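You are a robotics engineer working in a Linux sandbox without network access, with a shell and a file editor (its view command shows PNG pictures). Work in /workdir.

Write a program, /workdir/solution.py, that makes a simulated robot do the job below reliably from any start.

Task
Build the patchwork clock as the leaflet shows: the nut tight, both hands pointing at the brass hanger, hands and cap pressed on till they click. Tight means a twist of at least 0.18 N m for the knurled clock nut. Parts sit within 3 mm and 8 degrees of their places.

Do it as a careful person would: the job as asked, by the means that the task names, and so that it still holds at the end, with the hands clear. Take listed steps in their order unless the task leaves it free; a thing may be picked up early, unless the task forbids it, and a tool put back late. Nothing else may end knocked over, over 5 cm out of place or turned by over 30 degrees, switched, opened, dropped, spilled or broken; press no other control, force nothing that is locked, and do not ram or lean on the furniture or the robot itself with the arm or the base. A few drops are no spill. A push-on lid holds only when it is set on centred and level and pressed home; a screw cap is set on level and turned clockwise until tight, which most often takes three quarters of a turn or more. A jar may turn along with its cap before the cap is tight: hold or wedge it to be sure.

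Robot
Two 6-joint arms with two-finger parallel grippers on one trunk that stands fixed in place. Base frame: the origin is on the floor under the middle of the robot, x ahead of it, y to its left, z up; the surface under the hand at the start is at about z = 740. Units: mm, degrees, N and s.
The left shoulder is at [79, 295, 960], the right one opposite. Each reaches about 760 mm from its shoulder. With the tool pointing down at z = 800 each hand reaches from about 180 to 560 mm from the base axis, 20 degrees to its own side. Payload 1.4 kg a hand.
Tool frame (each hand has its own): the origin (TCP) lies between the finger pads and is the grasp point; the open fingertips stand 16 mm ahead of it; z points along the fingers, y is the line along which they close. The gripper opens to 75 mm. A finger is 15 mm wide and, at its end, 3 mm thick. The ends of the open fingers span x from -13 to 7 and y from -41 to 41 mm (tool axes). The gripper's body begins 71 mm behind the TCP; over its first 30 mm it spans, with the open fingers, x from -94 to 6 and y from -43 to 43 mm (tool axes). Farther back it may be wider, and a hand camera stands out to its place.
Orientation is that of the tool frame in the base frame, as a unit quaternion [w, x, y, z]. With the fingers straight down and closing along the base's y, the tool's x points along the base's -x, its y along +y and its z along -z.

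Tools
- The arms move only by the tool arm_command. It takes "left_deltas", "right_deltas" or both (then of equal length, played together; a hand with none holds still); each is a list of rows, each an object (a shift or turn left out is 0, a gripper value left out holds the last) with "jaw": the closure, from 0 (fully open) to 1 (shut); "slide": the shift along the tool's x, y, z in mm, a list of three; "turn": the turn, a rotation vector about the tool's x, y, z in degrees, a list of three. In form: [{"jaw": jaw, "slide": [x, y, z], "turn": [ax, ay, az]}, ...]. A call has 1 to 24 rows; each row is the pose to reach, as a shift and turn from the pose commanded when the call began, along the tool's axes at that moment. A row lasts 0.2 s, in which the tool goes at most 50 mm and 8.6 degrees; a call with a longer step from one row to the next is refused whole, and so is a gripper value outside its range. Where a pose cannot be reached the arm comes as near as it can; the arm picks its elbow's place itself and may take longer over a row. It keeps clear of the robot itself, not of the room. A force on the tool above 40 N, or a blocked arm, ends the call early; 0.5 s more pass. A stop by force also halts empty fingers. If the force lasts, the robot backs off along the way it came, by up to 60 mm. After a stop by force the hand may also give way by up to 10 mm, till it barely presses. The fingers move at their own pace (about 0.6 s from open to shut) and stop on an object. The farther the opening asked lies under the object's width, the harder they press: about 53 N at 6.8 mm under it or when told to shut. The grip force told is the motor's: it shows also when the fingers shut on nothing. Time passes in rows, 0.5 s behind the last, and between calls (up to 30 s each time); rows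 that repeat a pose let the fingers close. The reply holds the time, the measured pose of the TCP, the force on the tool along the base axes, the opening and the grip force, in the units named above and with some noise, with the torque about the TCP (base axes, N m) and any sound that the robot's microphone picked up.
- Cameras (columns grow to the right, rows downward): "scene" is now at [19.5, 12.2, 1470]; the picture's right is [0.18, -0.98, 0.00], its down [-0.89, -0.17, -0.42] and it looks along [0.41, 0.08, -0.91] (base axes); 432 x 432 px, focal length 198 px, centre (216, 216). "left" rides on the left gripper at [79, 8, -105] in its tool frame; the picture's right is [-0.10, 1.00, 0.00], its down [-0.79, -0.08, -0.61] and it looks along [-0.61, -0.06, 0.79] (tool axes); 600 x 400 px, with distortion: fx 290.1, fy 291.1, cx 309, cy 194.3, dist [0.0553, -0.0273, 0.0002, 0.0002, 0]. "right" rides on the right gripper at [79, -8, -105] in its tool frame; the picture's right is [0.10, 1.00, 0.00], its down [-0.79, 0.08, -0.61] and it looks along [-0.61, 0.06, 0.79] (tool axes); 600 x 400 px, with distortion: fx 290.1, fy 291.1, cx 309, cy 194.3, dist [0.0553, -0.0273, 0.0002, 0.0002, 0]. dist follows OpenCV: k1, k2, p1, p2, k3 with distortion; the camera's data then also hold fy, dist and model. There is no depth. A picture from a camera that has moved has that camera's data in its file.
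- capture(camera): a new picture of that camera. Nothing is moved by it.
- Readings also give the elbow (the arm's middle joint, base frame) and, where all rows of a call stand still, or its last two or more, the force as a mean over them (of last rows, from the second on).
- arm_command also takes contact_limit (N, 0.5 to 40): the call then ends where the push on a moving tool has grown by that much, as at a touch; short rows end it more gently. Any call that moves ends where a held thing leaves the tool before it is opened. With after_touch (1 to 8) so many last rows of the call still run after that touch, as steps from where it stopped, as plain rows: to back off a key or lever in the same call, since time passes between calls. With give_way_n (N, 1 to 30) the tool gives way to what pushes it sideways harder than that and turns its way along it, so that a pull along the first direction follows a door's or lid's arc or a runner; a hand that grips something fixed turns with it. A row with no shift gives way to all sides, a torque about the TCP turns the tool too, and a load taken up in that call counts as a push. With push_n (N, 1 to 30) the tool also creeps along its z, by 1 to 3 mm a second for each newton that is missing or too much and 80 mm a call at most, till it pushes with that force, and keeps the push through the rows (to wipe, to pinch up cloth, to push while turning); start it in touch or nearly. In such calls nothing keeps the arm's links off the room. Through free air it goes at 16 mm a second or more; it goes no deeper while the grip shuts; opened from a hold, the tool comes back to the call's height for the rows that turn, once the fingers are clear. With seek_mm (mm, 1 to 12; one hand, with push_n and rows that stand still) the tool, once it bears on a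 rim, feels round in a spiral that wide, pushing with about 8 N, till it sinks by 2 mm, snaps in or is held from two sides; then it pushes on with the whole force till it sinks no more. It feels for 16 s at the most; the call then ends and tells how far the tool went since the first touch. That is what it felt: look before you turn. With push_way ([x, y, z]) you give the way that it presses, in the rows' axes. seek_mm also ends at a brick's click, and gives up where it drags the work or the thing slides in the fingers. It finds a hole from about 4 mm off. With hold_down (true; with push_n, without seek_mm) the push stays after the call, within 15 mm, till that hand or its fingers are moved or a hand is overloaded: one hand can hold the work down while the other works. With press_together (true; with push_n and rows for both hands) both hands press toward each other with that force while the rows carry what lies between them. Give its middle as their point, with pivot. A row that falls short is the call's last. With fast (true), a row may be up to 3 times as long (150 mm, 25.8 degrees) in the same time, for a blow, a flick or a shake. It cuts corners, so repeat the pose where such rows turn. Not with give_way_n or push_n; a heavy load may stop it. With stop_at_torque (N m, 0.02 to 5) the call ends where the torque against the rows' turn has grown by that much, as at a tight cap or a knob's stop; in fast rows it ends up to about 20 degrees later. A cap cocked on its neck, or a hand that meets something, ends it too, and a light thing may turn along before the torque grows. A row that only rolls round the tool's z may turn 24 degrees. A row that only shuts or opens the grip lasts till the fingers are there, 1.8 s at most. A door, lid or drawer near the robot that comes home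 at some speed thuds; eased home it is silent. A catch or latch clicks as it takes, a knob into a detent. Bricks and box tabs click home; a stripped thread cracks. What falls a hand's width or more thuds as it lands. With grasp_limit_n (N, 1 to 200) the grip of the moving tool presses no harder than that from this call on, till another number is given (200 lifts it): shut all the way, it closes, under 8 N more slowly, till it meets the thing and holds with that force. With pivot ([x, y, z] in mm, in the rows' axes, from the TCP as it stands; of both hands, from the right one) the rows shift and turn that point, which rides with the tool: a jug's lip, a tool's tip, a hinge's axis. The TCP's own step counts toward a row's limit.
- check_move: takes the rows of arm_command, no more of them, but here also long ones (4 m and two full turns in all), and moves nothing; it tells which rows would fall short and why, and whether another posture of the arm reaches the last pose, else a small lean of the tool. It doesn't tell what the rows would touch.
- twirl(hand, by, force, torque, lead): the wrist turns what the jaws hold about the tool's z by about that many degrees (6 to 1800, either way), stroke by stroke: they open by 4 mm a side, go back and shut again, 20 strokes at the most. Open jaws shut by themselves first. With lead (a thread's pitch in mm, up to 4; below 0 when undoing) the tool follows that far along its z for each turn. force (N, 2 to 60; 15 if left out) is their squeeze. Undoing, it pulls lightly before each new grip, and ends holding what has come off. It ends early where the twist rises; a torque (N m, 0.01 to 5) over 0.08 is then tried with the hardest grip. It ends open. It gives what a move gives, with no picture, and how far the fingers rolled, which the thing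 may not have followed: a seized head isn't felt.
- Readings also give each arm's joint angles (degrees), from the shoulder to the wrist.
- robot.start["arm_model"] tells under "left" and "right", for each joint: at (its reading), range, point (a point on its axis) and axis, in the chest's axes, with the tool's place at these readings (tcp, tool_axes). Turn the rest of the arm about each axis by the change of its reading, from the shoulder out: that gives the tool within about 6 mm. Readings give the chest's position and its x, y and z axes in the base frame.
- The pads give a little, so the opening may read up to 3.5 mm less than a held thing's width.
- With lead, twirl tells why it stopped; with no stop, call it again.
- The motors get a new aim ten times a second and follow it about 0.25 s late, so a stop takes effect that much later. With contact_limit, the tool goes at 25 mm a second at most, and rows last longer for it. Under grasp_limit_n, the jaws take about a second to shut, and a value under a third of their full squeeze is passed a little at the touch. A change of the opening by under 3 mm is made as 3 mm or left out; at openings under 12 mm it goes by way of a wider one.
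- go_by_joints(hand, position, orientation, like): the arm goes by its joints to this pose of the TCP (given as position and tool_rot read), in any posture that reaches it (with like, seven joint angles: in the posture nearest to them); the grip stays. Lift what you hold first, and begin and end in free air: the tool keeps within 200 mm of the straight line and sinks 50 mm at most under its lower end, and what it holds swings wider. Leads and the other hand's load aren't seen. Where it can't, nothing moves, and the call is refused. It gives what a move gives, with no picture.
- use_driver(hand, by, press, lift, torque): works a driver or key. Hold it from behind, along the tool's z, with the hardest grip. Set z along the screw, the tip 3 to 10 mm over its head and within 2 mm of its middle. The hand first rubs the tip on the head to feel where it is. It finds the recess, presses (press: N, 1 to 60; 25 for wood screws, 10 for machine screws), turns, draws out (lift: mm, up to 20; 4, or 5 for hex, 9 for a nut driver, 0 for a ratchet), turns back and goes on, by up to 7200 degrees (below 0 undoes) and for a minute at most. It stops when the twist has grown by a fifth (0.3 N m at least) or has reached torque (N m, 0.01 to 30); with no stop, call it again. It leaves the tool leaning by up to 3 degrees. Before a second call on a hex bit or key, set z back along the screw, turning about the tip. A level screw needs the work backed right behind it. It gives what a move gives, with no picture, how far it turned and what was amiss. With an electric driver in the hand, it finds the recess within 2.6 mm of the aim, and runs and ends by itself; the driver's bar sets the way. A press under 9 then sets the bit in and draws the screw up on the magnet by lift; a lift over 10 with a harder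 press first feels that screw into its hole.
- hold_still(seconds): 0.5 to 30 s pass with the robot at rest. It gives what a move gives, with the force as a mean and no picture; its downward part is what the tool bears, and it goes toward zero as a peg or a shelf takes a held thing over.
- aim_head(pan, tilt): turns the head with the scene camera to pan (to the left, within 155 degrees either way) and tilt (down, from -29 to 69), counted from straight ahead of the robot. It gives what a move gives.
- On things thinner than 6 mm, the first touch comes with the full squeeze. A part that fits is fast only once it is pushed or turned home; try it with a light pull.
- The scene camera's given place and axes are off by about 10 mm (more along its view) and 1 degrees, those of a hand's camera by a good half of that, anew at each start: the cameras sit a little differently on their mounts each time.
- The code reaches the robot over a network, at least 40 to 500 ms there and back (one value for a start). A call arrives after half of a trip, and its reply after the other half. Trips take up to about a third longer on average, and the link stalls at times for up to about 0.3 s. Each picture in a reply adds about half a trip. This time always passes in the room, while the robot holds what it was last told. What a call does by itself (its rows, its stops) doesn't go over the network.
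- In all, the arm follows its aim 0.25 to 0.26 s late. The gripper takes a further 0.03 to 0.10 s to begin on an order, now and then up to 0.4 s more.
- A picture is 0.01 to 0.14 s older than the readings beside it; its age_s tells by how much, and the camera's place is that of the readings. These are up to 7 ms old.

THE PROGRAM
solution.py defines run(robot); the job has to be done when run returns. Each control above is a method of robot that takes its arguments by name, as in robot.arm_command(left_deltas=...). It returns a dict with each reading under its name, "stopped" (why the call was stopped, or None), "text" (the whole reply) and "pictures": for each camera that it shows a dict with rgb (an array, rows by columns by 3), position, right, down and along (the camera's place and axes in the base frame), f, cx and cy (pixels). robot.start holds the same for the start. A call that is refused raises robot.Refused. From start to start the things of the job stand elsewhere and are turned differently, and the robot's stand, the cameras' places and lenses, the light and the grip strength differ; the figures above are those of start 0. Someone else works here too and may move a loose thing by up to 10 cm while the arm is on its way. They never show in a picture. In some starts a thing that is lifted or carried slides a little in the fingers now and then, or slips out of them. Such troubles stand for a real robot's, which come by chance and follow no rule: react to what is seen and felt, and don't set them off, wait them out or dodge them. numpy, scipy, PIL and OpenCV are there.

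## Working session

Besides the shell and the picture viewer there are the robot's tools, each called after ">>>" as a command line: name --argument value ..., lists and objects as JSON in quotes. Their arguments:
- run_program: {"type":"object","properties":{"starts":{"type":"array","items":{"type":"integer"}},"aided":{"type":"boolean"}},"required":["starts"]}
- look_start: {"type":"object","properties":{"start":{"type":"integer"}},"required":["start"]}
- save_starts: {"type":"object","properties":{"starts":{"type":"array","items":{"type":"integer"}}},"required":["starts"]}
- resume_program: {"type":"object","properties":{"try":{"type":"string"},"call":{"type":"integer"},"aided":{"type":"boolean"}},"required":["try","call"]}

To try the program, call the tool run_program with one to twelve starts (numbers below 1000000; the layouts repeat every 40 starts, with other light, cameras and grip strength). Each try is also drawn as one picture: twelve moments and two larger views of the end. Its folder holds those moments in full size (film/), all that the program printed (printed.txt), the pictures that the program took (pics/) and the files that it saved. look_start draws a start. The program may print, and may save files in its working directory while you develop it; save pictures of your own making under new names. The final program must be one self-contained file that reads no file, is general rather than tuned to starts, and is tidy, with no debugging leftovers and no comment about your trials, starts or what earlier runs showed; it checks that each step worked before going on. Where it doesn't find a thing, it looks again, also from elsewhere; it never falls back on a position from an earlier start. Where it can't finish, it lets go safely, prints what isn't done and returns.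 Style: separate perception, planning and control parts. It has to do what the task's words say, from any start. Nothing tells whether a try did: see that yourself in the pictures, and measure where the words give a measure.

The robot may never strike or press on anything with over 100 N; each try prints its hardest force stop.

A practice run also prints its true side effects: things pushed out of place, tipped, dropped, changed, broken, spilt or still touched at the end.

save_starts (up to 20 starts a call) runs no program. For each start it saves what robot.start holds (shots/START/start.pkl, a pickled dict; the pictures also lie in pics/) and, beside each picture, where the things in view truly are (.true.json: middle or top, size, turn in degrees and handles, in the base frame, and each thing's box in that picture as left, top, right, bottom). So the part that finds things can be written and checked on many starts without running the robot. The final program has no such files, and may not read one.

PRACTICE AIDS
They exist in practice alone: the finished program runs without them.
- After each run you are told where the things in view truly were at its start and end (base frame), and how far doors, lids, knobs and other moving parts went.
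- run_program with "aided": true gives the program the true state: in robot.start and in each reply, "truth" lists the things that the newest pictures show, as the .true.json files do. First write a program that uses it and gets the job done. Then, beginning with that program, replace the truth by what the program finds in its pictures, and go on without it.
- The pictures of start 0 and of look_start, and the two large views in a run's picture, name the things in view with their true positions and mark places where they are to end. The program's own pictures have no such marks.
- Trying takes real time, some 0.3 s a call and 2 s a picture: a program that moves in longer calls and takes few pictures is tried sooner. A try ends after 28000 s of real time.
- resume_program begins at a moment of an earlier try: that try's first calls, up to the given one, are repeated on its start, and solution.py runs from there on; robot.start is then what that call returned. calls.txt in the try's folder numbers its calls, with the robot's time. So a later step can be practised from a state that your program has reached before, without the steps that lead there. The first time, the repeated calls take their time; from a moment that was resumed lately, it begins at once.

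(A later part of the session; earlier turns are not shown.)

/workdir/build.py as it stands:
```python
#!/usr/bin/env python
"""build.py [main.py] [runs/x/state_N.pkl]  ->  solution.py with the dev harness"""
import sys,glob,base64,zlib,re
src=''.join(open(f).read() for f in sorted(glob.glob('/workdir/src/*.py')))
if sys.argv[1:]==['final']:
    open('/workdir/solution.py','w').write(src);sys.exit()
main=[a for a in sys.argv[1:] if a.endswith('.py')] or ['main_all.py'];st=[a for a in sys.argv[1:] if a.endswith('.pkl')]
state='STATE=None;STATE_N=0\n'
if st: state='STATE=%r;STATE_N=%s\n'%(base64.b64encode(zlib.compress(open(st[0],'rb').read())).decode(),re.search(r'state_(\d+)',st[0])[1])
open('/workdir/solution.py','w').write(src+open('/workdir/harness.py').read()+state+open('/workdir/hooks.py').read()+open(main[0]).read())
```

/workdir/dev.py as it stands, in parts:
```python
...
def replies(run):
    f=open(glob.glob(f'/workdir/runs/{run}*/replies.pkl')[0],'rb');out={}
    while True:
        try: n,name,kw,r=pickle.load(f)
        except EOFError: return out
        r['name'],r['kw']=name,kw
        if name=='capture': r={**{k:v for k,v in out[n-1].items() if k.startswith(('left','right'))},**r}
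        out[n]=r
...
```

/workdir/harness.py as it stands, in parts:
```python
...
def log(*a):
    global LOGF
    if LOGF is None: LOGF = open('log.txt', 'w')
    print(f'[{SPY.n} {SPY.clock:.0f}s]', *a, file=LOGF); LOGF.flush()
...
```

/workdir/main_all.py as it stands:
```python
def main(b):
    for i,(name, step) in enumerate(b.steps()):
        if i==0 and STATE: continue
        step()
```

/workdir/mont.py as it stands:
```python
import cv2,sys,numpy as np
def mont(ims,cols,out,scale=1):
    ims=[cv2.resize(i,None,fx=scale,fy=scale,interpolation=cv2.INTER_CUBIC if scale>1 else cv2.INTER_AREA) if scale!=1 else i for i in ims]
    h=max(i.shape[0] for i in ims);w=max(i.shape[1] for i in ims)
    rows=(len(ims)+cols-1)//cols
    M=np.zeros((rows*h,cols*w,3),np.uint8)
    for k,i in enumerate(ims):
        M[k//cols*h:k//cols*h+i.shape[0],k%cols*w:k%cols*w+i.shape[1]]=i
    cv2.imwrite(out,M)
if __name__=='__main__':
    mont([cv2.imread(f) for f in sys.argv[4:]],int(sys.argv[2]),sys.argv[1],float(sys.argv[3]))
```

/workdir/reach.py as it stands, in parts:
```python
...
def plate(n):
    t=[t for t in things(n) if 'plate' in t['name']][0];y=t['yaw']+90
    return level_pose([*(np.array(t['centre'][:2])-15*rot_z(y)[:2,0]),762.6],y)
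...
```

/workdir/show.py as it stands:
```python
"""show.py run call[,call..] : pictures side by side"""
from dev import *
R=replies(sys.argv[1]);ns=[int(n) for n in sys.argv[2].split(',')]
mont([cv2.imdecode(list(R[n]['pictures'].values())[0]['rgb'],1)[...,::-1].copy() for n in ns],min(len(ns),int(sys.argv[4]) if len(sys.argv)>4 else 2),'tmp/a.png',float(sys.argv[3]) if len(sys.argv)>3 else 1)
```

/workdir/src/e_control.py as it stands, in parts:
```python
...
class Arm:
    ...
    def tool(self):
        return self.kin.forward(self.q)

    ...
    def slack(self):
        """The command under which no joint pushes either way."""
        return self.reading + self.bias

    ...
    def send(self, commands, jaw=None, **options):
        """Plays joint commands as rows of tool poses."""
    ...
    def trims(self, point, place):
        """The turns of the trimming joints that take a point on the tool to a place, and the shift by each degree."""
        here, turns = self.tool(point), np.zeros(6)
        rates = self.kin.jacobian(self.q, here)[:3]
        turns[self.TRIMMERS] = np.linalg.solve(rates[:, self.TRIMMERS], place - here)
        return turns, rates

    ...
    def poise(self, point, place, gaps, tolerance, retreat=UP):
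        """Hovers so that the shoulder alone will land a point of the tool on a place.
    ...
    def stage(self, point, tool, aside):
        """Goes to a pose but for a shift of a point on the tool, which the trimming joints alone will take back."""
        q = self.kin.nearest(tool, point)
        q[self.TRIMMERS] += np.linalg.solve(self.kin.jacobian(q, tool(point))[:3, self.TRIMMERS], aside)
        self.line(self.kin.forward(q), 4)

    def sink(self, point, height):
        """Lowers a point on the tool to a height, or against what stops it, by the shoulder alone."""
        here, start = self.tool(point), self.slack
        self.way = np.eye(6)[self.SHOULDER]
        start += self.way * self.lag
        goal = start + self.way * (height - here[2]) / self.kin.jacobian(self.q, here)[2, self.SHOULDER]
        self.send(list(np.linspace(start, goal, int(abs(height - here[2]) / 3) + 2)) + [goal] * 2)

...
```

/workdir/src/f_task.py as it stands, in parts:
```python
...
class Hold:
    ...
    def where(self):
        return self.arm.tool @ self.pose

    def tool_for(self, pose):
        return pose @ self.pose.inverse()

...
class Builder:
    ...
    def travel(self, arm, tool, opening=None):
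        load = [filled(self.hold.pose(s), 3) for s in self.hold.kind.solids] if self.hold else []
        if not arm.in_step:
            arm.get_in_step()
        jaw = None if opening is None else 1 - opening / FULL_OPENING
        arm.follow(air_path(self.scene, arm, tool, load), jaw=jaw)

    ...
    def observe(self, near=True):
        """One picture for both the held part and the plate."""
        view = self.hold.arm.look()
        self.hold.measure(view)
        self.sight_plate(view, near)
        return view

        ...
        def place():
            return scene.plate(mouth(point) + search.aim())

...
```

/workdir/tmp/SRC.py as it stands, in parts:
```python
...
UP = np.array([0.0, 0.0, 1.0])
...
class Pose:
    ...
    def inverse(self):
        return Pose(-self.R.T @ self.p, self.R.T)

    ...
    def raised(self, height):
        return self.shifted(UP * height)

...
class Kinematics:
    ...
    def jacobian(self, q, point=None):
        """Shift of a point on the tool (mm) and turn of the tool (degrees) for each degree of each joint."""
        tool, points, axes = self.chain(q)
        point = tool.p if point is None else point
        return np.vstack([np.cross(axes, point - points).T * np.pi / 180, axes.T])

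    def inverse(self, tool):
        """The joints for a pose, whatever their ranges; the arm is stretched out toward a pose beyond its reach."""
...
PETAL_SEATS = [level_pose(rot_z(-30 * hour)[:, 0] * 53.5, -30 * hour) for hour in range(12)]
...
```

```bash
cd /workdir && ./lg 022 "PLAN|on seat|sink|SEATED|TROUBLE|TEXT|step|poised|MISSED|correct|Error" 0 260
```

```text
[141 305s] on seat [ 0.44 -1.5 31.36] rv[ 0.08 -0.12 -0. ] TRUE [ 0.5 -1. 31. ] 0 tilt 1
[143 308s] on seat [ 2.31 -2.87 24.96] rv[-0.37 -0.47 -0.4 ] TRUE [ 2.5 -2. 25. ] 0 tilt 1
[145 312s] step J2+ want 1.09 got 0.90 (bias 0.09 lag 1.11 others 0.10
[146 314s] step J1- want 0.14 got 0.02 (bias 0.10 lag 0.31 J4+ want -0.90 got -0.62 (bias 0.11 lag 0.57 others 0.04
[147 316s] step J1- want 0.14 got 0.12 (bias 0.10 lag 0.31 J4+ want -0.29 got -0.13 (bias 0.07 lag 0.52 others 0.08
[148 318s] step J1- want 0.05 got 0.02 (bias 0.11 lag 0.30 J4+ want -0.11 got -0.28 (bias 0.12 lag 0.57 others 0.02
[149 320s] step J4+ want 0.17 got 0.11 (bias 0.13 lag 0.58 others 0.04
[150 323s] step J4+ want 0.10 got 0.10 (bias 0.13 lag 0.58 others 0.02
[150 323s] poised in 6 [0.29 0.09] gap 4.4
[151 323s] on seat [ 2.14 -0.11 10.01] rv[-0.42 -0.5 -0. ] TRUE [ 2.5 0. 10. ] 1 tilt 1
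[152 325s] step J1- want -0.12 got -0.07 (bias 0.10 lag 0.31 others 0.03
[153 327s] step J1- want -0.06 got -0.01 (bias 0.08 lag 0.33 others 0.01
[153 327s] poised in 2 [0.31 0.19] gap 4.1
[154 327s] on seat [ 2.37 -0.25 10.24] rv[-0.37 -0.52 -0.06] TRUE [ 2.5 0. 10. ] 1 tilt 1
[155 330s] step J1- want -0.12 got -0.08 (bias 0.07 lag 0.34 others 0.04
[156 332s] step J4+ want 0.12 got 0.04 (bias 0.16 lag 0.61 others 0.02
[157 334s] step J1- want -0.06 got -0.00 (bias 0.06 lag 0.35 others 0.06
[158 336s] step J1- want -0.05 got -0.03 (bias 0.05 lag 0.36 J4+ want 0.12 got -0.02 (bias 0.20 lag 0.65 others 0.02
[159 338s] step J4+ want 0.14 got 0.00 (bias 0.24 lag 0.69 others 0.01
[160 340s] step J4+ want 0.13 got 0.11 (bias 0.24 lag 0.70 others 0.03
[160 340s] poised in 6 [0.33 0.25] gap 4.5
[161 340s] on seat [ 1.98 -0.86 10.46] rv[-0.39 -0.47 -0.16] TRUE [ 1.5 0. 10. ] 1 tilt 1
[162 343s] sink left 3.71 [-0.17 0.53 4.73] rv[-0.03 0.22 -0.1 ]
[163 343s] on seat [0.12 0.01 5.3 ] rv[ 0.08 0.24 -0.16] TRUE [-0.5 1. 5. ] 1 tilt 1
[163 343s] correct height 0.71
[163 343s] MISSED at [0.13 0.85 0.01] next [ 0. -0.2 0. ]
[164 345s] step J2- want -0.37 got -0.11 (bias 0.01 lag 1.18 others 0.05
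[165 347s] step J2- want -0.24 got -0.01 (bias -0.06 lag 1.25 others 0.03
[166 349s] step J1- want -0.14 got -0.14 (bias 0.05 lag 0.36 others 0.10
[167 351s] step J2- want -0.24 got -0.10 (bias -0.10 lag 1.29 others 0.09
[167 351s] poised in 4 [0.06 0.28] gap 1.4
[168 351s] on seat [-0.17 0.47 6.35] rv[ 0.87 0.19 -0.4 ] TRUE [-0.5 0. 6. ] 0 tilt 1
[169 353s] step J2- want -0.32 got -0.22 (bias -0.13 lag 1.32 others 0.04
[170 356s] step J1- want -0.07 got 0.01 (bias 0.02 lag 0.39 J4+ want -0.17 got -0.10 (bias 0.23 lag 0.68 others 0.03
[171 358s] step J1- want -0.08 got -0.08 (bias 0.03 lag 0.38 others 0.03
[171 358s] poised in 3 [0.14 0.23] gap 1.8
[172 358s] on seat [ 0.49 -0.54 7.99] rv[ 0.55 -0.2 -0.23] TRUE [ 0.5 -1. 7. ] 0 tilt 1
[173 360s] sink left 3.90 [-0.98 0.23 4.91] rv[ 0.84 0.16 -0.25]
[174 360s] on seat [-0.58 -0.06 5.44] rv[ 0.93 0.29 -0.5 ] TRUE [-0.5 0. 5. ] 0 tilt 1
[174 360s] correct height 0.58
[174 360s] MISSED at [-0.56 0.6 0. ] next [ 0.1 -0.3 0. ]
[175 362s] step J2- want -0.36 got -0.09 (bias -0.21 lag 1.40 others 0.07
[176 364s] step J2- want -0.25 got -0.30 (bias -0.20 lag 1.39 others 0.03
[177 366s] step J4+ want -0.18 got -0.42 (bias 0.30 lag 0.75 others 0.03
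[178 368s] step J4+ want 0.23 got 0.44 (bias 0.23 lag 0.69 others 0.10
[179 371s] step J4+ want -0.11 got 0.08 (bias 0.18 lag 0.63 others 0.04
[180 373s] step J4+ want -0.21 got -0.21 (bias 0.18 lag 0.63 others 0.05
[180 373s] poised in 6 [0.04 0.07] gap 3.4
[181 373s] on seat [ 0.77 -0.57 8.74] rv[ 1.18 -0.41 -0.13] TRUE [ 0.5 -2. 7. ] 0 tilt 1
[182 375s] sink left 5.01 [-0.43 0.25 6.01] rv[ 1.43 -0.09 -0.21]
[183 375s] on seat [ 0.04 -0.24 6.83] rv[ 1.33 -0.3 -0.1 ] TRUE [ 0.5 -1. 6. ] 0 tilt 1
[183 375s] correct height -0.85
[183 375s] MISSED at [ 0.02 -1.27 -0.01] next [ 0.2 -0.2 0. ]
[184 378s] step J2- want -0.38 got -0.30 (bias -0.22 lag 1.41 others 0.07
[185 380s] step J1- want 0.12 got 0.08 (bias 0.04 lag 0.37 J4+ want 0.12 got 0.07 (bias 0.19 lag 0.64 others 0.06
[186 382s] step J1- want 0.07 got 0.00 (bias 0.06 lag 0.35 others 0.01
[187 384s] step J1- want 0.07 got 0.01 (bias 0.08 lag 0.33 others 0.01
[188 386s] step J1- want 0.06 got -0.01 (bias 0.10 lag 0.31 others 0.01
[189 388s] step J1- want 0.07 got 0.04 (bias 0.11 lag 0.30 others 0.04
[189 388s] poised in 6 [0.09 0.18] gap 2.3
[190 388s] on seat [ 0.55 -1.53 7.55] rv[ 0.42 -0.39 -0.13] TRUE [ 0.5 -2. 7. ] 0 tilt 1
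[191 391s] step J1- want 0.13 got 0.06 (bias 0.13 lag 0.28 others 0.01
[192 393s] step J1- want 0.08 got 0.07 (bias 0.13 lag 0.28 others 0.03
[192 393s] poised in 2 [0.02 0.32] gap 1.7
[193 393s] on seat [ 0.95 -0.88 7.59] rv[ 0.3 -0.45 0.12] TRUE [ 0.5 -1. 7. ] 0 tilt 1
[194 395s] sink left 5.09 [ 0.49 -0.36 6.07] rv[ 0.4 -0.27 0.16]
[195 395s] on seat [ 0.6 -0.69 6.76] rv[ 0.43 -0.22 -0.14] TRUE [ 0.5 -1. 6. ] 0 tilt 1
[195 395s] correct height -0.78
[195 395s] MISSED at [ 0.59 -1.63 -0.01] next [ 0.1 -0.2 0. ]
[196 397s] step J2- want -0.39 got -0.50 (bias -0.19 lag 1.38 others 0.04
[197 399s] step J1- want 0.16 got 0.12 (bias 0.14 lag 0.27 J4+ want 0.25 got 0.35 (bias 0.16 lag 0.61 others 0.03
[197 399s] poised in 2 [0.28 0.35] gap 3.3
[198 399s] on seat [ 0.94 -0.5 8.3 ] rv[-0.62 -0.02 -0.27] TRUE [0.5 0. 9. ] 1 tilt 1
[199 402s] sink left 3.70 [-0.41 0.06 4.73] rv[-0.31 0.32 -0.38]
[200 402s] on seat [-0.15 0.02 5.46] rv[-0.2 0.32 -0.19] TRUE [-0.5 1. 6. ] 1 tilt 1
[200 402s] correct height 0.56
[200 402s] MISSED at [-0.14 0.68 0. ] next [ 0.2 -0.3 0. ]
[201 404s] step J2- want -0.36 got -0.11 (bias -0.26 lag 1.45 others 0.11
[202 406s] step J2- want -0.24 got -0.24 (bias -0.26 lag 1.45 others 0.04
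[203 408s] step J4+ want -0.26 got -0.22 (bias 0.15 lag 0.60 others 0.02
[204 410s] step J1- want -0.06 got -0.03 (bias 0.13 lag 0.28 others 0.02
[204 410s] poised in 4 [0.3 0.14] gap 2.7
[205 410s] on seat [ 1.24 -0.14 8.02] rv[-0.12 -0.02 -0.27] TRUE [1.5 0. 8. ] 1 tilt 1
[206 413s] step J1- want -0.08 got -0.05 (bias 0.12 lag 0.29 others 0.02
[206 413s] poised in 1 [0.24 0.12] gap 2.1
[207 413s] on seat [ 1.27 -0.19 8.07] rv[-0.17 -0.07 -0.23] TRUE [1.5 0. 8. ] 1 tilt 1
[208 415s] step J1- want -0.08 got -0.01 (bias 0.10 lag 0.31 others 0.03
[209 417s] step J1- want -0.08 got -0.02 (bias 0.09 lag 0.32 others 0.01
[209 417s] poised in 2 [0.38 0.04] gap 2.1
[210 417s] on seat [ 1.28 -0.29 8.18] rv[-0.1 -0.01 -0.34] TRUE [1.5 0. 8. ] 1 tilt 1
[211 420s] sink left 3.74 [0. 0.42 4.77] rv[ 0.15 0.36 -0.31]
[212 420s] on seat [0.26 0.13 5.41] rv[ 0.2 0.19 -0.08] TRUE [0.5 0. 5. ] 1 tilt 1
[212 420s] correct height 0.61
[212 420s] MISSED at [0.27 0.85 0. ] next [ 0.1 -0.3 0. ]
[213 422s] step J2- want -0.37 got -0.66 (bias -0.17 lag 1.37 others 0.08
[214 424s] step J2+ want 0.31 got 0.14 (bias -0.12 lag 1.42 others 0.07
[215 426s] step J1- want -0.23 got -0.09 (bias 0.05 lag 0.36 others 0.04
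[216 428s] step J1- want -0.13 got -0.03 (bias 0.02 lag 0.39 others 0.02
[217 430s] step J1- want -0.10 got -0.17 (bias 0.04 lag 0.37 J4+ want -0.11 got 0.03 (bias 0.11 lag 0.56 others 0.05
[218 432s] step J1- want 0.06 got -0.05 (bias 0.07 lag 0.34 others 0.04
[219 435s] step J1- want 0.12 got 0.05 (bias 0.09 lag 0.32 others 0.03
[220 437s] step J2+ want 0.25 got 0.18 (bias -0.10 lag 1.44 others 0.08
[221 439s] step J1- want 0.06 got 0.03 (bias 0.10 lag 0.31 others 0.10
[221 439s] poised in 9 [0.15 0.24] gap 3.5
[222 439s] on seat [ 0.43 -1.22 8.91] rv[ 0.47 -0.24 -0.36] TRUE [ 0.5 -2. 8. ] 0 tilt 1
[223 442s] step J1- want 0.08 got 0.04 (bias 0.12 lag 0.29 J4+ want -0.12 got -0.21 (bias 0.13 lag 0.58 others 0.09
[224 444s] step J4+ want 0.19 got 0.50 (bias 0.04 lag 0.49 others 0.06
[225 446s] step J1- want 0.08 got 0.03 (bias 0.13 lag 0.28 J4+ want -0.34 got -0.41 (bias 0.06 lag 0.51 others 0.03
[226 448s] step J4+ want 0.10 got -0.11 (bias 0.13 lag 0.58 others 0.01
[227 450s] step J4+ want 0.22 got 0.42 (bias 0.07 lag 0.52 others 0.05
[228 452s] step J1- want 0.07 got 0.04 (bias 0.14 lag 0.27 J4+ want -0.20 got -0.44 (bias 0.14 lag 0.59 others 0.04
[229 454s] step J4+ want 0.27 got 0.60 (bias 0.05 lag 0.50 others 0.02
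[230 456s] step J4+ want -0.32 got -0.38 (bias 0.07 lag 0.52 others 0.06
[231 459s] step J4+ want 0.13 got -0.10 (bias 0.14 lag 0.59 others 0.03
[232 461s] step J4+ want 0.23 got 0.40 (bias 0.08 lag 0.54 others 0.03
[233 463s] step J4+ want -0.16 got -0.47 (bias 0.17 lag 0.63 others 0.03
[234 465s] step J4+ want 0.28 got 0.17 (bias 0.21 lag 0.66 others 0.04
[235 467s] step J4+ want 0.14 got 0.51 (bias 0.12 lag 0.57 others 0.02
[236 469s] step J4+ want -0.37 got -0.41 (bias 0.13 lag 0.58 others 0.09
[236 469s] poised in 14 [0.54 0.59] gap 3.9
[237 469s] on seat [ 1.5 -1.78 9.94] rv[ 0.47 -0.46 -0.32] TRUE [ 1.5 -2. 9. ] 0 tilt 1
[238 472s] step J1- want 0.08 got 0.11 (bias 0.13 lag 0.28 others 0.10
[238 472s] poised in 1 [0.21 0.37] gap 4.1
[239 472s] on seat [ 1.46 -1.3 9.93] rv[ 0.47 -0.29 -0.42] TRUE [ 1.5 -2. 9. ] 0 tilt 1
[240 474s] sink left 4.15 [-0.3 -0.07 5.17] rv[ 0.8 0.28 -0.36]
[241 474s] on seat [-0.02 -0.49 5.9 ] rv[ 0.94 0.05 -0.1 ] TRUE [ 0.5 -1. 5. ] 0 tilt 1
[241 474s] correct height 0.11
[241 474s] MISSED at [-0.01 -0.37 0. ] next [ 0.8 -0.2 0. ]
[242 476s] step J2- want -0.36 got -0.13 (bias -0.17 lag 1.51 others 0.02
[243 478s] step J1- want 0.09 got 0.02 (bias 0.15 lag 0.26 J4+ want -0.15 got -0.11 (bias 0.11 lag 0.57 others 0.03
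[244 481s] step J1- want 0.08 got 0.04 (bias 0.17 lag 0.24 others 0.08
[245 483s] step J1- want 0.05 got -0.01 (bias 0.18 lag 0.23 others 0.01
[246 485s] step J1- want 0.06 got 0.05 (bias 0.19 lag 0.22 others 0.08
[246 485s] poised in 5 [0.06 0.11] gap 1.1
[247 485s] on seat [ 0.81 -0.41 6.31] rv[ 0.98 -0.19 -0.01] TRUE [ 0.5 -1. 5. ] 0 tilt 1
[248 487s] sink left 4.68 [ 0.58 -0.1 5.67] rv[ 1.04 -0.12 -0.01]
[249 487s] on seat [ 0.79 -0.39 6.26] rv[ 0.99 -0.23 0.03] TRUE [ 0.5 -1. 5. ] 0 tilt 1
[249 487s] correct height -0.28
[249 487s] MISSED at [ 0.78 -0.72 -0. ] next [-0.9 -0.4 0. ]
[250 489s] step J2- want -0.39 got -0.58 (bias -0.12 lag 1.45 others 0.11
[251 491s] step J4+ want 0.41 got 0.24 (bias 0.16 lag 0.62 others 0.11
[252 494s] step J4+ want 0.21 got 0.33 (bias 0.13 lag 0.58 others 0.06
[253 496s] step J4+ want -0.10 got -0.31 (bias 0.19 lag 0.64 others 0.06
[254 498s] step J4+ want 0.24 got 0.47 (bias 0.12 lag 0.57 others 0.03
[255 500s] step J4+ want -0.20 got -0.37 (bias 0.17 lag 0.62 others 0.03
[256 502s] step J2+ want 0.24 got 0.30 (bias -0.13 lag 1.43 others 0.05
[257 504s] step J4+ want 0.19 got 0.54 (bias 0.08 lag 0.53 others 0.03
[258 506s] step J1- want -0.05 got -0.04 (bias 0.18 lag 0.23 J4+ want -0.35 got -0.45 (bias 0.11 lag 0.57 others 0.04
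[259 508s] step J4+ want 0.12 got -0.20 (bias 0.20 lag 0.66 others 0.04
[260 510s] step J4+ want 0.33 got 0.41 (bias 0.18 lag 0.63 others 0.04
[260 510s] poised in 11 [0.05 0.36] gap 2.6
```

```bash
cd /workdir && ./lg 022 "on seat|sink|MISSED|correct|hold|plate \[" 160 215; ./lg 022 "sink|MISSED" 215 400; python - <<'EOF'
from dev import *
R=replies('022')
for n in (139,163,174,183,195,200,212,241,249):
    print(n,[(t['name'][:9],t['centre'],t['yaw'],t['tilt'],t['size']) for t in R[n].get('truth',[]) if 'plate' in t['name'] or 'red' in t['name']], R[n-1]['left_wrist_force'],R[n-1]['left_ft_torque'])
EOF
python show.py 022 163,183 1.3
```

```text
[161 340s] hold [-0.02 1.21 -0.1 ] rv[ 1.01 -0.17 0.52] ag 0.98 w 58.1
[161 340s] plate [ 0.14 0.08 -0.07 0.02 -0.02 -0.02]
[161 340s] on seat [ 1.98 -0.86 10.46] rv[-0.39 -0.47 -0.16] TRUE [ 1.5 0. 10. ] 1 tilt 1
[162 343s] sink left 3.71 [-0.17 0.53 4.73] rv[-0.03 0.22 -0.1 ]
[163 343s] hold [-0.15 1.37 -0.06] rv[ 0.86 -0.28 0.52] ag 0.97 w 58.1
[163 343s] plate [-0.16 0.32 -0.54 0.04 0.09 0.06]
[163 343s] on seat [0.12 0.01 5.3 ] rv[ 0.08 0.24 -0.16] TRUE [-0.5 1. 5. ] 1 tilt 1
[163 343s] correct height 0.71
[163 343s] MISSED at [0.13 0.85 0.01] next [ 0. -0.2 0. ]
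[168 351s] hold [ 0.04 0.42 -0.77] rv[ 0.08 -0.22 0.7 ] ag 0.94 w 58.1
[168 351s] plate [ 0.31 -0.62 0.83 -0.11 -0.19 -0.08]
[168 351s] on seat [-0.17 0.47 6.35] rv[ 0.87 0.19 -0.4 ] TRUE [-0.5 0. 6. ] 0 tilt 1
[172 358s] hold [ 0.09 0.4 -0.77] rv[ 0.25 -0.12 0.46] ag 0.94 w 58.1
[172 358s] plate [-0.1 0.01 -0.16 -0. 0.04 -0.02]
[172 358s] on seat [ 0.49 -0.54 7.99] rv[ 0.55 -0.2 -0.23] TRUE [ 0.5 -1. 7. ] 0 tilt 1
[173 360s] sink left 3.90 [-0.98 0.23 4.91] rv[ 0.84 0.16 -0.25]
[174 360s] hold [ 0.08 0.44 -0.77] rv[ 0.01 -0.3 0.72] ag 0.92 w 58.1
[174 360s] plate [-0.4 0.26 -0.49 0.15 0.04 0. ]
[174 360s] on seat [-0.58 -0.06 5.44] rv[ 0.93 0.29 -0.5 ] TRUE [-0.5 0. 5. ] 0 tilt 1
[174 360s] correct height 0.58
[174 360s] MISSED at [-0.56 0.6 0. ] next [ 0.1 -0.3 0. ]
[181 373s] hold [ 0.25 -0.35 -1.32] rv[-0.47 -0.02 0.31] ag 0.95 w 58.1
[181 373s] plate [ 0.41 -0.4 0.55 -0.14 -0.04 0.11]
[181 373s] on seat [ 0.77 -0.57 8.74] rv[ 1.18 -0.41 -0.13] TRUE [ 0.5 -2. 7. ] 0 tilt 1
[182 375s] sink left 5.01 [-0.43 0.25 6.01] rv[ 1.43 -0.09 -0.21]
[183 375s] hold [ 0.2 -0.28 -1.32] rv[-0.48 0.1 0.26] ag 0.89 w 58.1
[183 375s] plate [-0.43 0.49 -0.74 0.1 0.09 -0.07]
[183 375s] on seat [ 0.04 -0.24 6.83] rv[ 1.33 -0.3 -0.1 ] TRUE [ 0.5 -1. 6. ] 0 tilt 1
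[183 375s] correct height -0.85
[183 375s] MISSED at [ 0.02 -1.27 -0.01] next [ 0.2 -0.2 0. ]
[190 388s] hold [ 0.05 0.79 -0.47] rv[0.36 0.04 0.3 ] ag 0.95 w 58.1
[190 388s] plate [ 0.84 0.53 0.64 -0.09 -0.06 0.12]
[190 388s] on seat [ 0.55 -1.53 7.55] rv[ 0.42 -0.39 -0.13] TRUE [ 0.5 -2. 7. ] 0 tilt 1
[193 393s] hold [ 0.03 0.79 -0.47] rv[0.47 0.1 0.14] ag 0.94 w 58.1
[193 393s] plate [ 0.2 0.13 0.03 0.01 -0.02 0.02]
[193 393s] on seat [ 0.95 -0.88 7.59] rv[ 0.3 -0.45 0.12] TRUE [ 0.5 -1. 7. ] 0 tilt 1
[194 395s] sink left 5.09 [ 0.49 -0.36 6.07] rv[ 0.4 -0.27 0.16]
[195 395s] hold [ 0.01 0.81 -0.47] rv[ 0.4 -0.03 0.4 ] ag 0.92 w 58.1
[195 395s] plate [-0.1 0.27 -0.62 0.04 0.09 0.04]
[195 395s] on seat [ 0.6 -0.69 6.76] rv[ 0.43 -0.22 -0.14] TRUE [ 0.5 -1. 6. ] 0 tilt 1
[195 395s] correct height -0.78
[195 395s] MISSED at [ 0.59 -1.63 -0.01] next [ 0.1 -0.2 0. ]
[198 399s] hold [-0.11 1.77 0.33] rv[ 1.43 -0.24 0.69] ag 0.97 w 58.1
[198 399s] plate [ 0.12 -0.5 0.85 -0.05 -0.1 0.01]
[198 399s] on seat [ 0.94 -0.5 8.3 ] rv[-0.62 -0.02 -0.27] TRUE [0.5 0. 9. ] 1 tilt 1
[199 402s] sink left 3.70 [-0.41 0.06 4.73] rv[-0.31 0.32 -0.38]
[200 402s] hold [-0.14 1.84 0.32] rv[ 1.18 -0.26 0.62] ag 0.97 w 58.1
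[200 402s] plate [-0.23 0.09 -0.71 0.14 0.02 -0.13]
[200 402s] on seat [-0.15 0.02 5.46] rv[-0.2 0.32 -0.19] TRUE [-0.5 1. 6. ] 1 tilt 1
[200 402s] correct height 0.56
[200 402s] MISSED at [-0.14 0.68 0. ] next [ 0.2 -0.3 0. ]
[205 410s] hold [-0.04 1.09 -0.24] rv[ 0.89 -0.27 0.69] ag 0.98 w 58.1
[205 410s] plate [-0.08 -0.33 0.62 -0.1 -0.01 -0.01]
[205 410s] on seat [ 1.24 -0.14 8.02] rv[-0.12 -0.02 -0.27] TRUE [1.5 0. 8. ] 1 tilt 1
[207 413s] hold [-0.04 1.09 -0.25] rv[ 0.95 -0.24 0.65] ag 0.96 w 58.1
[207 413s] plate [-0.23 -0.25 0.05 -0.01 0.01 -0.03]
[207 413s] on seat [ 1.27 -0.19 8.07] rv[-0.17 -0.07 -0.23] TRUE [1.5 0. 8. ] 1 tilt 1
[210 417s] hold [-0.02 1.08 -0.25] rv[ 0.88 -0.3 0.73] ag 0.97 w 58.1
[210 417s] plate [-0.13 -0.06 -0.1 0. 0. -0.03]
[210 417s] on seat [ 1.28 -0.29 8.18] rv[-0.1 -0.01 -0.34] TRUE [1.5 0. 8. ] 1 tilt 1
[211 420s] sink left 3.74 [0. 0.42 4.77] rv[ 0.15 0.36 -0.31]
[212 420s] hold [-0.09 1.18 -0.24] rv[ 0.74 -0.17 0.46] ag 0.97 w 58.1
[212 420s] plate [-0.19 0.15 -0.61 0.09 0.04 0.05]
[212 420s] on seat [0.26 0.13 5.41] rv[ 0.2 0.19 -0.08] TRUE [0.5 0. 5. ] 1 tilt 1
[212 420s] correct height 0.61
[212 420s] MISSED at [0.27 0.85 0. ] next [ 0.1 -0.3 0. ]
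 raise Trouble(f"the {hold.kind.name} does not go in"
[240 474s] sink left 4.15 [-0.3 -0.07 5.17] rv[ 0.8 0.28 -0.36]
[241 474s] MISSED at [-0.01 -0.37 0. ] next [ 0.8 -0.2 0. ]
[248 487s] sink left 4.68 [ 0.58 -0.1 5.67] rv[ 1.04 -0.12 -0.01]
[249 487s] MISSED at [ 0.78 -0.72 -0. ] next [-0.9 -0.4 0. ]
[271 528s] sink left 3.27 [-0.73 0.15 4.3 ] rv[ 0.75 0.4 -0.18]
[272 528s] MISSED at [-0.64 1.52 0.01] next [-0.9 -0.4 0. ]
[308 599s] sink left 6.06 [-0.79 -0.79 6.96] rv[ 4.06 -1.43 -0.4 ]
[311 602s] sink left 6.94 [-0.38 -0.96 7.84] rv[ 3.92 -1.51 -0.41]
[314 604s] sink left 6.99 [-0.27 -1.27 7.88] rv[ 3.8 -1.55 -0.39]
[317 607s] sink left 6.92 [-0.11 -1.23 7.81] rv[ 3.9 -1.56 -0.31]
[320 610s] sink left 7.05 [-0.26 -1.63 7.94] rv[ 3.82 -1.52 -0.46]
139 [('clock bac', [395.0, 75.0, 777.0], -90.0, 0, [188.0, 218.0, 74.0]), ('red fabri', [326.0, 75.0, 770.0], 90.0, 0, [37.0, 59.0, 12.0]), ('red fabri', [439.0, 71.0, 836.0], -89.0, 1, [37.0, 59.0, 12.0])] [-1.2, 0.3, -4.8] [0.01, -0.08, -0.03]
163 [('clock bac', [395.0, 75.0, 777.0], -90.0, 0, [188.0, 218.0, 74.0]), ('red fabri', [326.0, 75.0, 770.0], 90.0, 0, [37.0, 59.0, 12.0]), ('red fabri', [433.0, 76.0, 775.0], -89.0, 1, [37.0, 59.0, 12.0])] [-4.4, 1.9, 3.2] [0.05, -0.02, 0.01]
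174 [('clock bac', [395.0, 75.0, 777.0], -90.0, 0, [188.0, 218.0, 74.0]), ('red fabri', [326.0, 75.0, 770.0], 90.0, 0, [37.0, 59.0, 12.0]), ('red fabri', [433.0, 75.0, 775.0], -90.0, 1, [37.0, 59.0, 12.0])] [-2.7, 1.3, 1.6] [0.03, 0.04, 0.0]
183 [('clock bac', [395.0, 75.0, 777.0], -90.0, 0, [188.0, 218.0, 74.0]), ('red fabri', [326.0, 75.0, 770.0], 90.0, 0, [37.0, 59.0, 12.0]), ('red fabri', [434.0, 74.0, 776.0], -90.0, 1, [37.0, 59.0, 12.0])] [-4.0, 2.8, 2.9] [-0.06, 0.01, -0.04]
195 [('clock bac', [395.0, 75.0, 777.0], -90.0, 0, [188.0, 218.0, 74.0]), ('red fabri', [326.0, 75.0, 770.0], 90.0, 0, [37.0, 59.0, 12.0]), ('red fabri', [434.0, 74.0, 776.0], -90.0, 1, [37.0, 59.0, 12.0])] [-2.2, 0.4, 2.1] [0.04, -0.04, -0.01]
200 [('clock bac', [395.0, 75.0, 777.0], -90.0, 0, [188.0, 218.0, 74.0]), ('red fabri', [326.0, 75.0, 770.0], 90.0, 0, [37.0, 59.0, 12.0]), ('red fabri', [433.0, 76.0, 776.0], -89.0, 1, [37.0, 59.0, 12.0])] [-4.2, 2.4, 2.0] [0.01, 0.0, -0.02]
212 [('clock bac', [395.0, 75.0, 777.0], -90.0, 0, [188.0, 218.0, 74.0]), ('red fabri', [326.0, 75.0, 770.0], 90.0, 0, [37.0, 59.0, 12.0]), ('red fabri', [434.0, 75.0, 775.0], -89.0, 1, [37.0, 59.0, 12.0])] [-3.3, 1.8, 1.6] [0.0, -0.01, -0.02]
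241 [('clock bac', [395.0, 75.0, 777.0], -90.0, 0, [188.0, 218.0, 74.0]), ('red fabri', [326.0, 75.0, 770.0], 90.0, 0, [37.0, 59.0, 12.0]), ('red fabri', [434.0, 74.0, 775.0], -90.0, 1, [37.0, 59.0, 12.0])] [-5.7, 2.7, 1.9] [0.0, -0.02, -0.02]
249 [('clock bac', [395.0, 75.0, 777.0], -90.0, 0, [188.0, 218.0, 74.0]), ('red fabri', [326.0, 75.0, 770.0], 90.0, 0, [37.0, 59.0, 12.0]), ('red fabri', [434.0, 74.0, 775.0], -90.0, 1, [37.0, 59.0, 12.0])] [-4.2, 1.7, 3.0] [-0.01, -0.05, 0.02]
```

View /workdir/runs/022_start7/film.png

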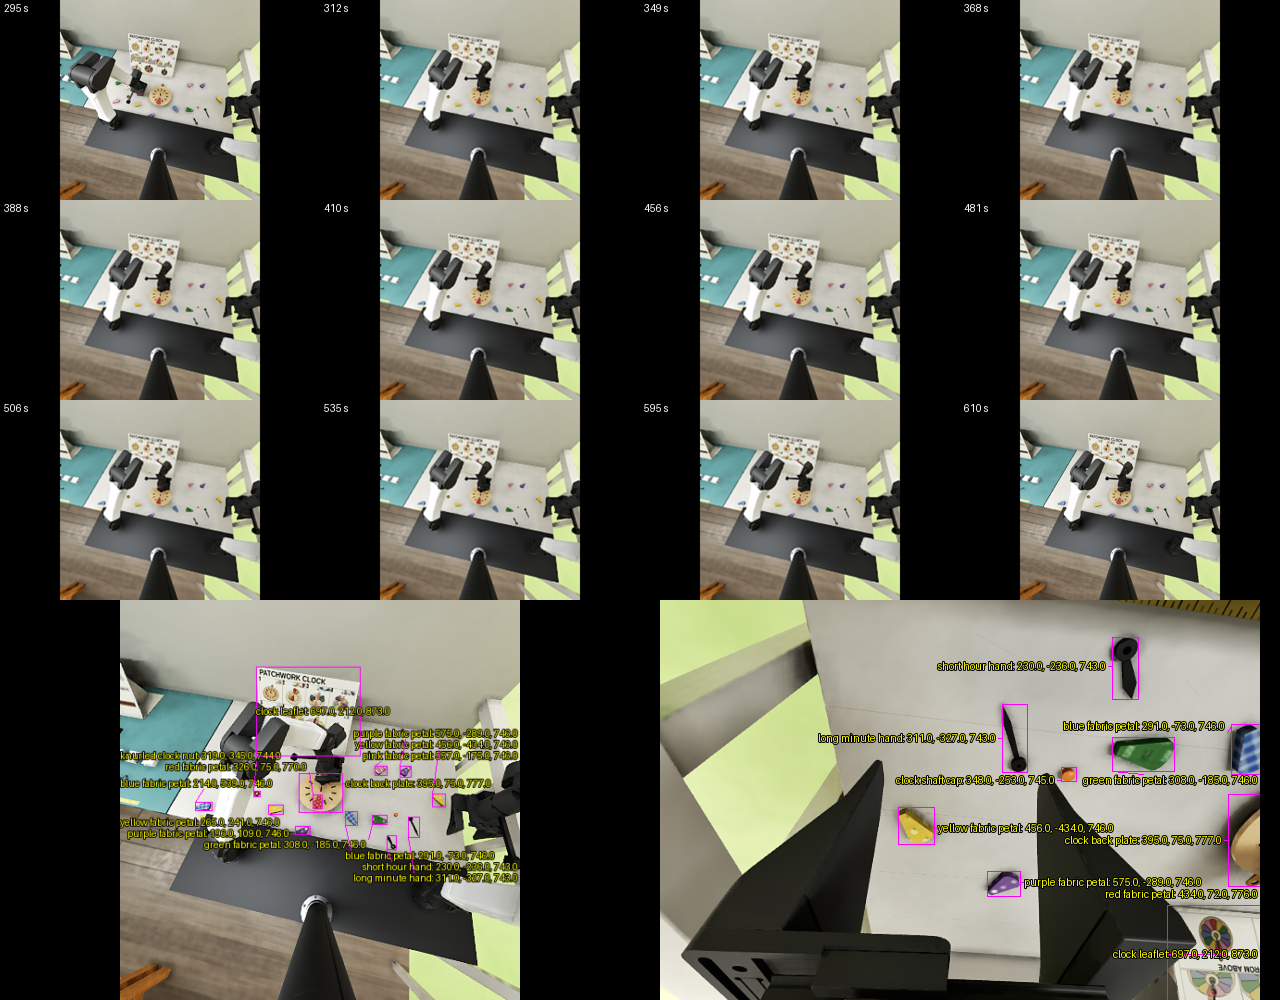

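```bash
cd /workdir && grep -il "slot\|underside" *.py runs/*/solution.py | head -20; ls -t tmp | head -60; ls runs; for r in runs/00*; do echo $r $(wc -l < $r/calls.txt) $(ls $r/pics | wc -l); done
```

```text
solution.py
t4.py
runs/010_start7/solution.py
runs/011_start7/solution.py
runs/012_start7/solution.py
runs/013_start7/solution.py
runs/014_start7/solution.py
runs/015_start7/solution.py
runs/016_start7/solution.py
runs/017_start7/solution.py
runs/018_start7/solution.py
runs/019_start7/solution.py
runs/020_start7/solution.py
runs/021_start7/solution.py
runs/022_start7/solution.py
a.png
SRC.py
e1.py
o231.png
o222.png
o81.png
m.png
m2.png
fits.pkl
finger.pkl
cal7.pkl
plate2.pkl
plate.pkl
002_start1
003_start0
004_start1
004_start7
005_start7
006_start7
007_start7
008_start7
009_start7
010_start7
011_start7
012_start7
013_start7
014_start7
015_start7
016_start7
017_start7
018_start7
019_start7
020_start7
021_start7
022_start7
runs/002_start1 6
runs/003_start0 20 26
runs/004_start1 100 102
runs/004_start7 100 102
runs/005_start7 61 6
runs/006_start7 6
runs/007_start7 246 108
runs/008_start7 58 24
runs/009_start7 66 6bash: runs/002_start1/calls.txt: No such file or directory
bash: runs/006_start7/calls.txt: No such file or directory
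```

```bash
cd /workdir && cat t4.py | head -50; ls runs/008_start7 runs/009_start7; grep -n "def run" -A45 runs/008_start7/solution.py | tail -60
```

```text
from shapefit import *
k=PETALS['red']
P8=[e for e in load('008_start7') if e['kind']=='pic']
D=gather(k,[364,242],P[16:28]+P8[:3],220)
b=lambda p:[prism(mirrored([(-29.2,p[0]),(p[1],p[2]),(p[3],p[4]),(p[5],p[6]),(p[7],p[8]),(29.2,0)]),0,p[9])]
p,ps=shapefit(k,b,[5.8,17,18.3,22,15.5,26,10.5,28.5,5,12],D,its=(3,2,2))
ims=[crop(draw(v,[(k.solids,q,(255,255,0))],4),v,q([0,0,6]),600,600,4) for (v,_),q in list(zip(D,ps))[-3:]]
for q in ps: print(q.p,q.yaw)
S=[e for e in P8 if e['tag']=='show']
Lq=[e for e in load('008_start7') if e['side']=='left'][-1]['q']
TL=Kinematics('left').forward(Lq+x7[:6])
vh=mk([e for e in P8 if e['tag']=='held'][0])
for a in (90,-90):
    st=vh.tool@Pose([0,0,19],TOOL_DOWN@rot_z(a));f=fit_part(vh,k,st,[3,3,3,3,3,3],reaches=(12,6,3,2));print(a,f.agreement,(vh.tool.inverse()@f.pose).p)
    if a==90 or f.agreement>best.agreement: best=f
inh=vh.tool.inverse()@best.pose
for e in S[:3]:
    v=mk(e);f=fit_outlines(v,part_features(v,k,v.hidden()),TL@inh,[8,8,3,1,1,1],(20,10,5,3,2));print(f.agreement,(TL@inh).step_to(f.pose))
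    # rectify the underside
    xs,ys=np.meshgrid(np.arange(-35,35,.12),np.arange(-25,25,.12));uv=v.project(f.pose(np.stack([xs,ys,0*xs],-1)))
    im=sample(np.ascontiguousarray(v.raw[...,::-1]),uv)
    cv2.polylines(im,[np.int32((k.solids[0][:11,:2]+[35,25])/.12)],True,(255,255,0))
    for x in range(-30,31,5): cv2.line(im,(int((x+35)/.12),195),(int((x+35)/.12),220 if x else 260),(255,255,255))
    ims.append(im)
    dark=im[...,2]<60;ij=max(blobs(dark&(abs(ys)<8)&(abs(xs)<24),50),key=len)*.12-[35,25];print('slot',np.percentile(ij,[.3,99.7],axis=0).ravel())
mont(ims,3,'tmp/m.png')
runs/008_start7:
calls.txt
film
film.png
log.pkl
pics
printed.txt
solution.py

runs/009_start7:
calls.txt
film
film.png
log.pkl
pics
printed.txt
solution.py
249:def run(robot):
250-    try: run_(robot)
251-    finally: dump()
252:def run_(robot):
253-    L=Arm(robot,'left',[-1.3,-.25,.61,-1.36,2.48,2.67]);R=Arm(robot,'right',[1.06,-.54,1.66,-2.65,-1.31,.69])
254-    R.sync(R.solve(Pose([280,-400,930],TOOL_DOWN)));print(R.reply['text'],R.cmd-R.q)
255-    L.sync(L.solve(Pose([480,270,900],TOOL_DOWN)));print(L.cmd-L.q)
256-    L.grip(0)
257-    T=Pose([480,270,760],TOOL_DOWN);L.line(T.raised(10));L.settle(T)
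258-    c0=L.cmd.copy()
259-    J=L.kin.jacobian(L.q,L.tool()([0,0,16]))
260-    K=np.array([80,80,80,10,10,10.])
261-    for F in [1,2,3,4,5,6,8,10,12,15,18,15,10,5,0]:
262-        d=J[:3].T@[0,0,-F]*(180/np.pi)**2/1000/K
263-        L.play([c0+d]*4,tag='press');print(F,L.tool()([0,0,16]),L.force,L.torque,L.cmd-L.q)
264-    L.line(T.raised(50));L.grip(75)
265-    L.cap('x')
266-    # red petal
267-    P=level_pose([364,242,740],121)
268-    G=min([P@Pose([0,0,19],rot_z(a)@TOOL_DOWN) for a in (0,180)],key=lambda G:abs(L.solve(G)[5]))
269-    L.goto(G.raised(50));L.line(G.raised(18),step=10);L.settle(G.raised(16));L.cap('pre');L.line(G,step=5);print(L.tool().step_to(G));L.settle(G);L.cap('at')
270-    L.grip(0,8,grasp_limit_n=15);print(L.width,L.reply['left_gripper_force']);L.cap('grip');L.line(G.raised(60));L.cap('held')
271-    # show
272-    S=Pose([380,20,980],rot_z(-70)@rot_y(-70)@TOOL_DOWN);L.goto(G.raised(120));L.goto(S,hold=2)
273-    rng=np.random.default_rng(1)
274-    for want in ([0.3,-1,-.4],[0,-1,-.1],[1,-.6,0],[.3,-.6,.8]):
275-        want=np.array(want)/np.linalg.norm(want);c=S([0,0,10]);best=None
276-        for i in range(3000):
277-            Rr=rot_z(rng.uniform(0,160))@rot_y(-rng.uniform(0,110))@rot_z(rng.uniform(-110,110))@TOOL_DOWN
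278-            d=Rr@[-.15,0,.99];T=Pose(c-d*195-Rr@[79,0,-105],Rr)
279-            if R.kin.margin(R.solve(T))<4 or T.p[2]<880 or T.p[1]>-50: continue
280-            sc=-d@want
281-            if best is None or sc>best[0]: best=(sc,T,d)
282-        print(best[0],best[1].p)
283-        R.goto(Pose([280,-250,960],TOOL_DOWN));R.goto(best[1],hold=2);R.cap('show')
```

View /workdir/runs/008_start7/film.png

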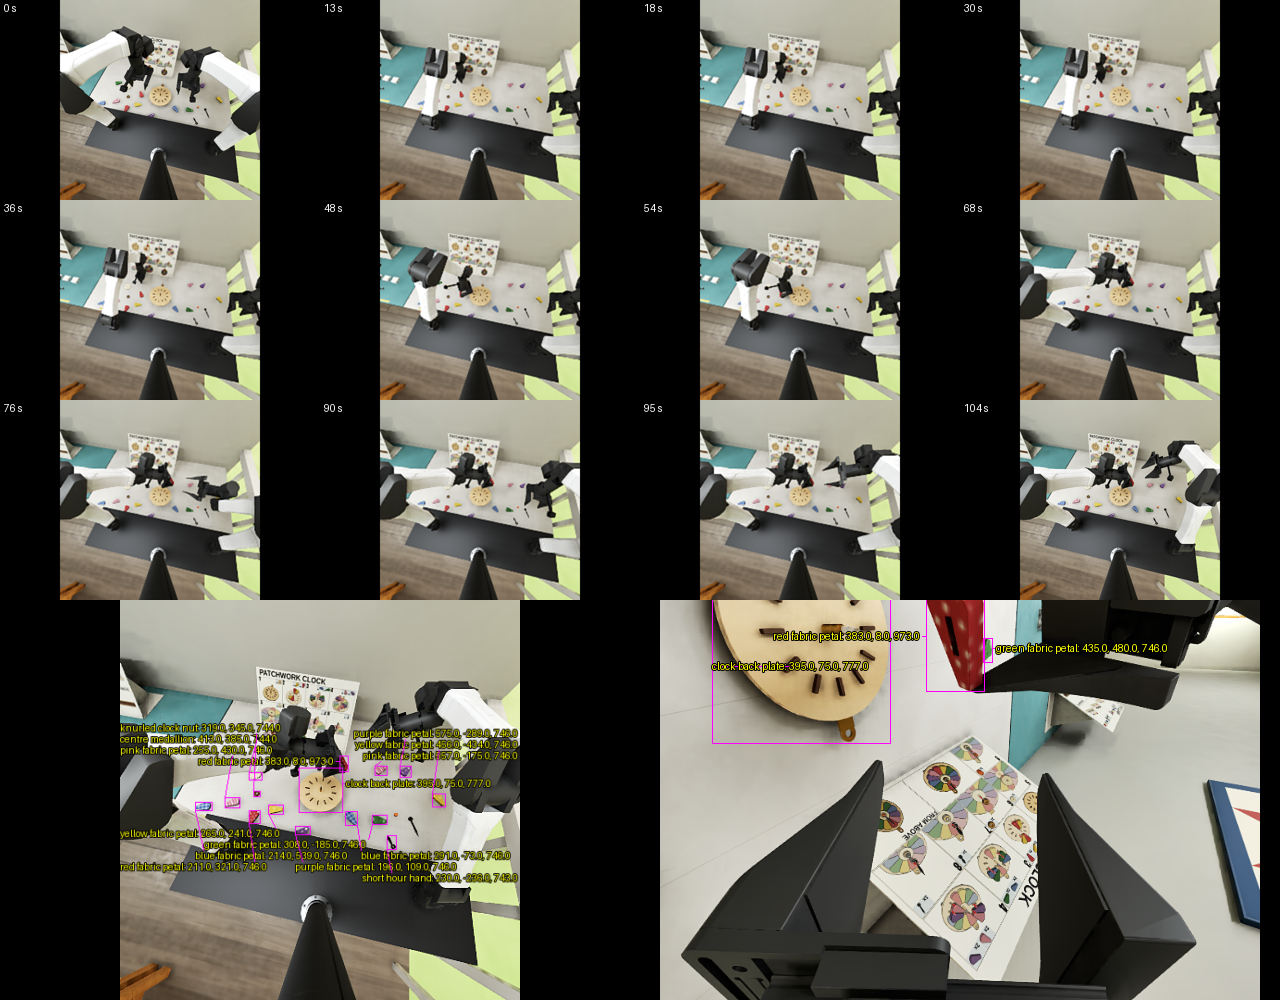

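```bash
cd /workdir && cat > main1.py <<'EOF'
def main(b):
    seat=PETAL_SEATS[0];hold=b.hold;arm=hold.arm;scene=b.scene
    slot=np.array([3.7,0,0]);mouth=seat.raised(5.5)
    b.travel(arm, hold.tool_for((scene.plate@seat).raised(26)))
    b.observe(False)
    arm.stage(hold.pose(slot), hold.tool_for(scene.plate @ mouth), 6*UP)
    b.observe()
    pt=hold.pose(slot);place=scene.plate(mouth(slot))
    arm.poise(pt,place,(1,6),0.7)
    b.observe()
    pt=hold.pose(slot);place=scene.plate(mouth(slot))
    arm.sink(pt,place[2]-4)
    b.observe()
    def off(): return (scene.plate@mouth).inverse()(hold.where(slot))-slot
    j2=arm.command[1];F=1.0;way=1
    for i in range(16):
        if off()[2]<-1.8: break
        turns,rates=arm.trims(pt,place)
        tang=rates[:,0]/np.linalg.norm(rates[:,0]);rate=np.linalg.norm(rates[:,0])
        radial=[0,.7,-.7,1.4,-1.4][(i//2)%5]/4.4
        ways=np.array([way,0,0,np.sign(turns[3]+radial),0,0])
        J=arm.kin.jacobian(arm.q,arm.tool(pt))
        spring=np.degrees(np.degrees(J[:3].T@(way*F*tang))/1000/arm.STIFFNESS)
        goal=arm.slack+spring+ways*arm.lag+np.array([turns[0]+way*2/rate,0,0,turns[3]+radial,0,0]);goal[1]=j2
        r0=arm.reading.copy();p0=arm.tool(pt)
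        arm.send(list(np.linspace(arm.command,goal,4)[1:])+[goal]*2)
        short=2-way*(arm.tool(pt)-place)@tang
        log('sweep F %.2f short %.2f'%(F,short),'moved',arm.reading-r0,'at',off(),'radial %.2f want %.2f'%(-arm.trims(pt,place)[0][3]*4.4,radial*4.4),'J2 %.2f'%(j2-arm.slack[1]))
        F=float(np.clip(F+0.15*short,0,4));way=-way
        if i%4==3: b.observe();pt=hold.pose(slot);place=scene.plate(mouth(slot))
    b.observe()
    if off()[2]<-1.5:
        arm.sink(pt,place[2]-8)
        b.observe();j2=arm.command[1]
        for d in ([1,0],[-1,0],[0,1],[0,-1],[1,1],[-1,-1],[1,-1],[-1,1]):
            Fv=(scene.plate@seat).R@np.r_[d,0]*2.0/np.linalg.norm(d)
            J=arm.kin.jacobian(arm.q,arm.tool(pt))
            spring=np.degrees(np.degrees(J[:3].T@Fv)/1000/arm.STIFFNESS)
            goal=arm.slack+spring+np.sign(spring)*arm.lag*[1,0,0,1,1,0]*(abs(spring)>.2);goal[1]=j2
            arm.send([goal]*4);log('PUSH',d);b.observe()
EOF
./build.py main1.py runs/017_start7/state_138.pkl
```

```text
(no output)
```

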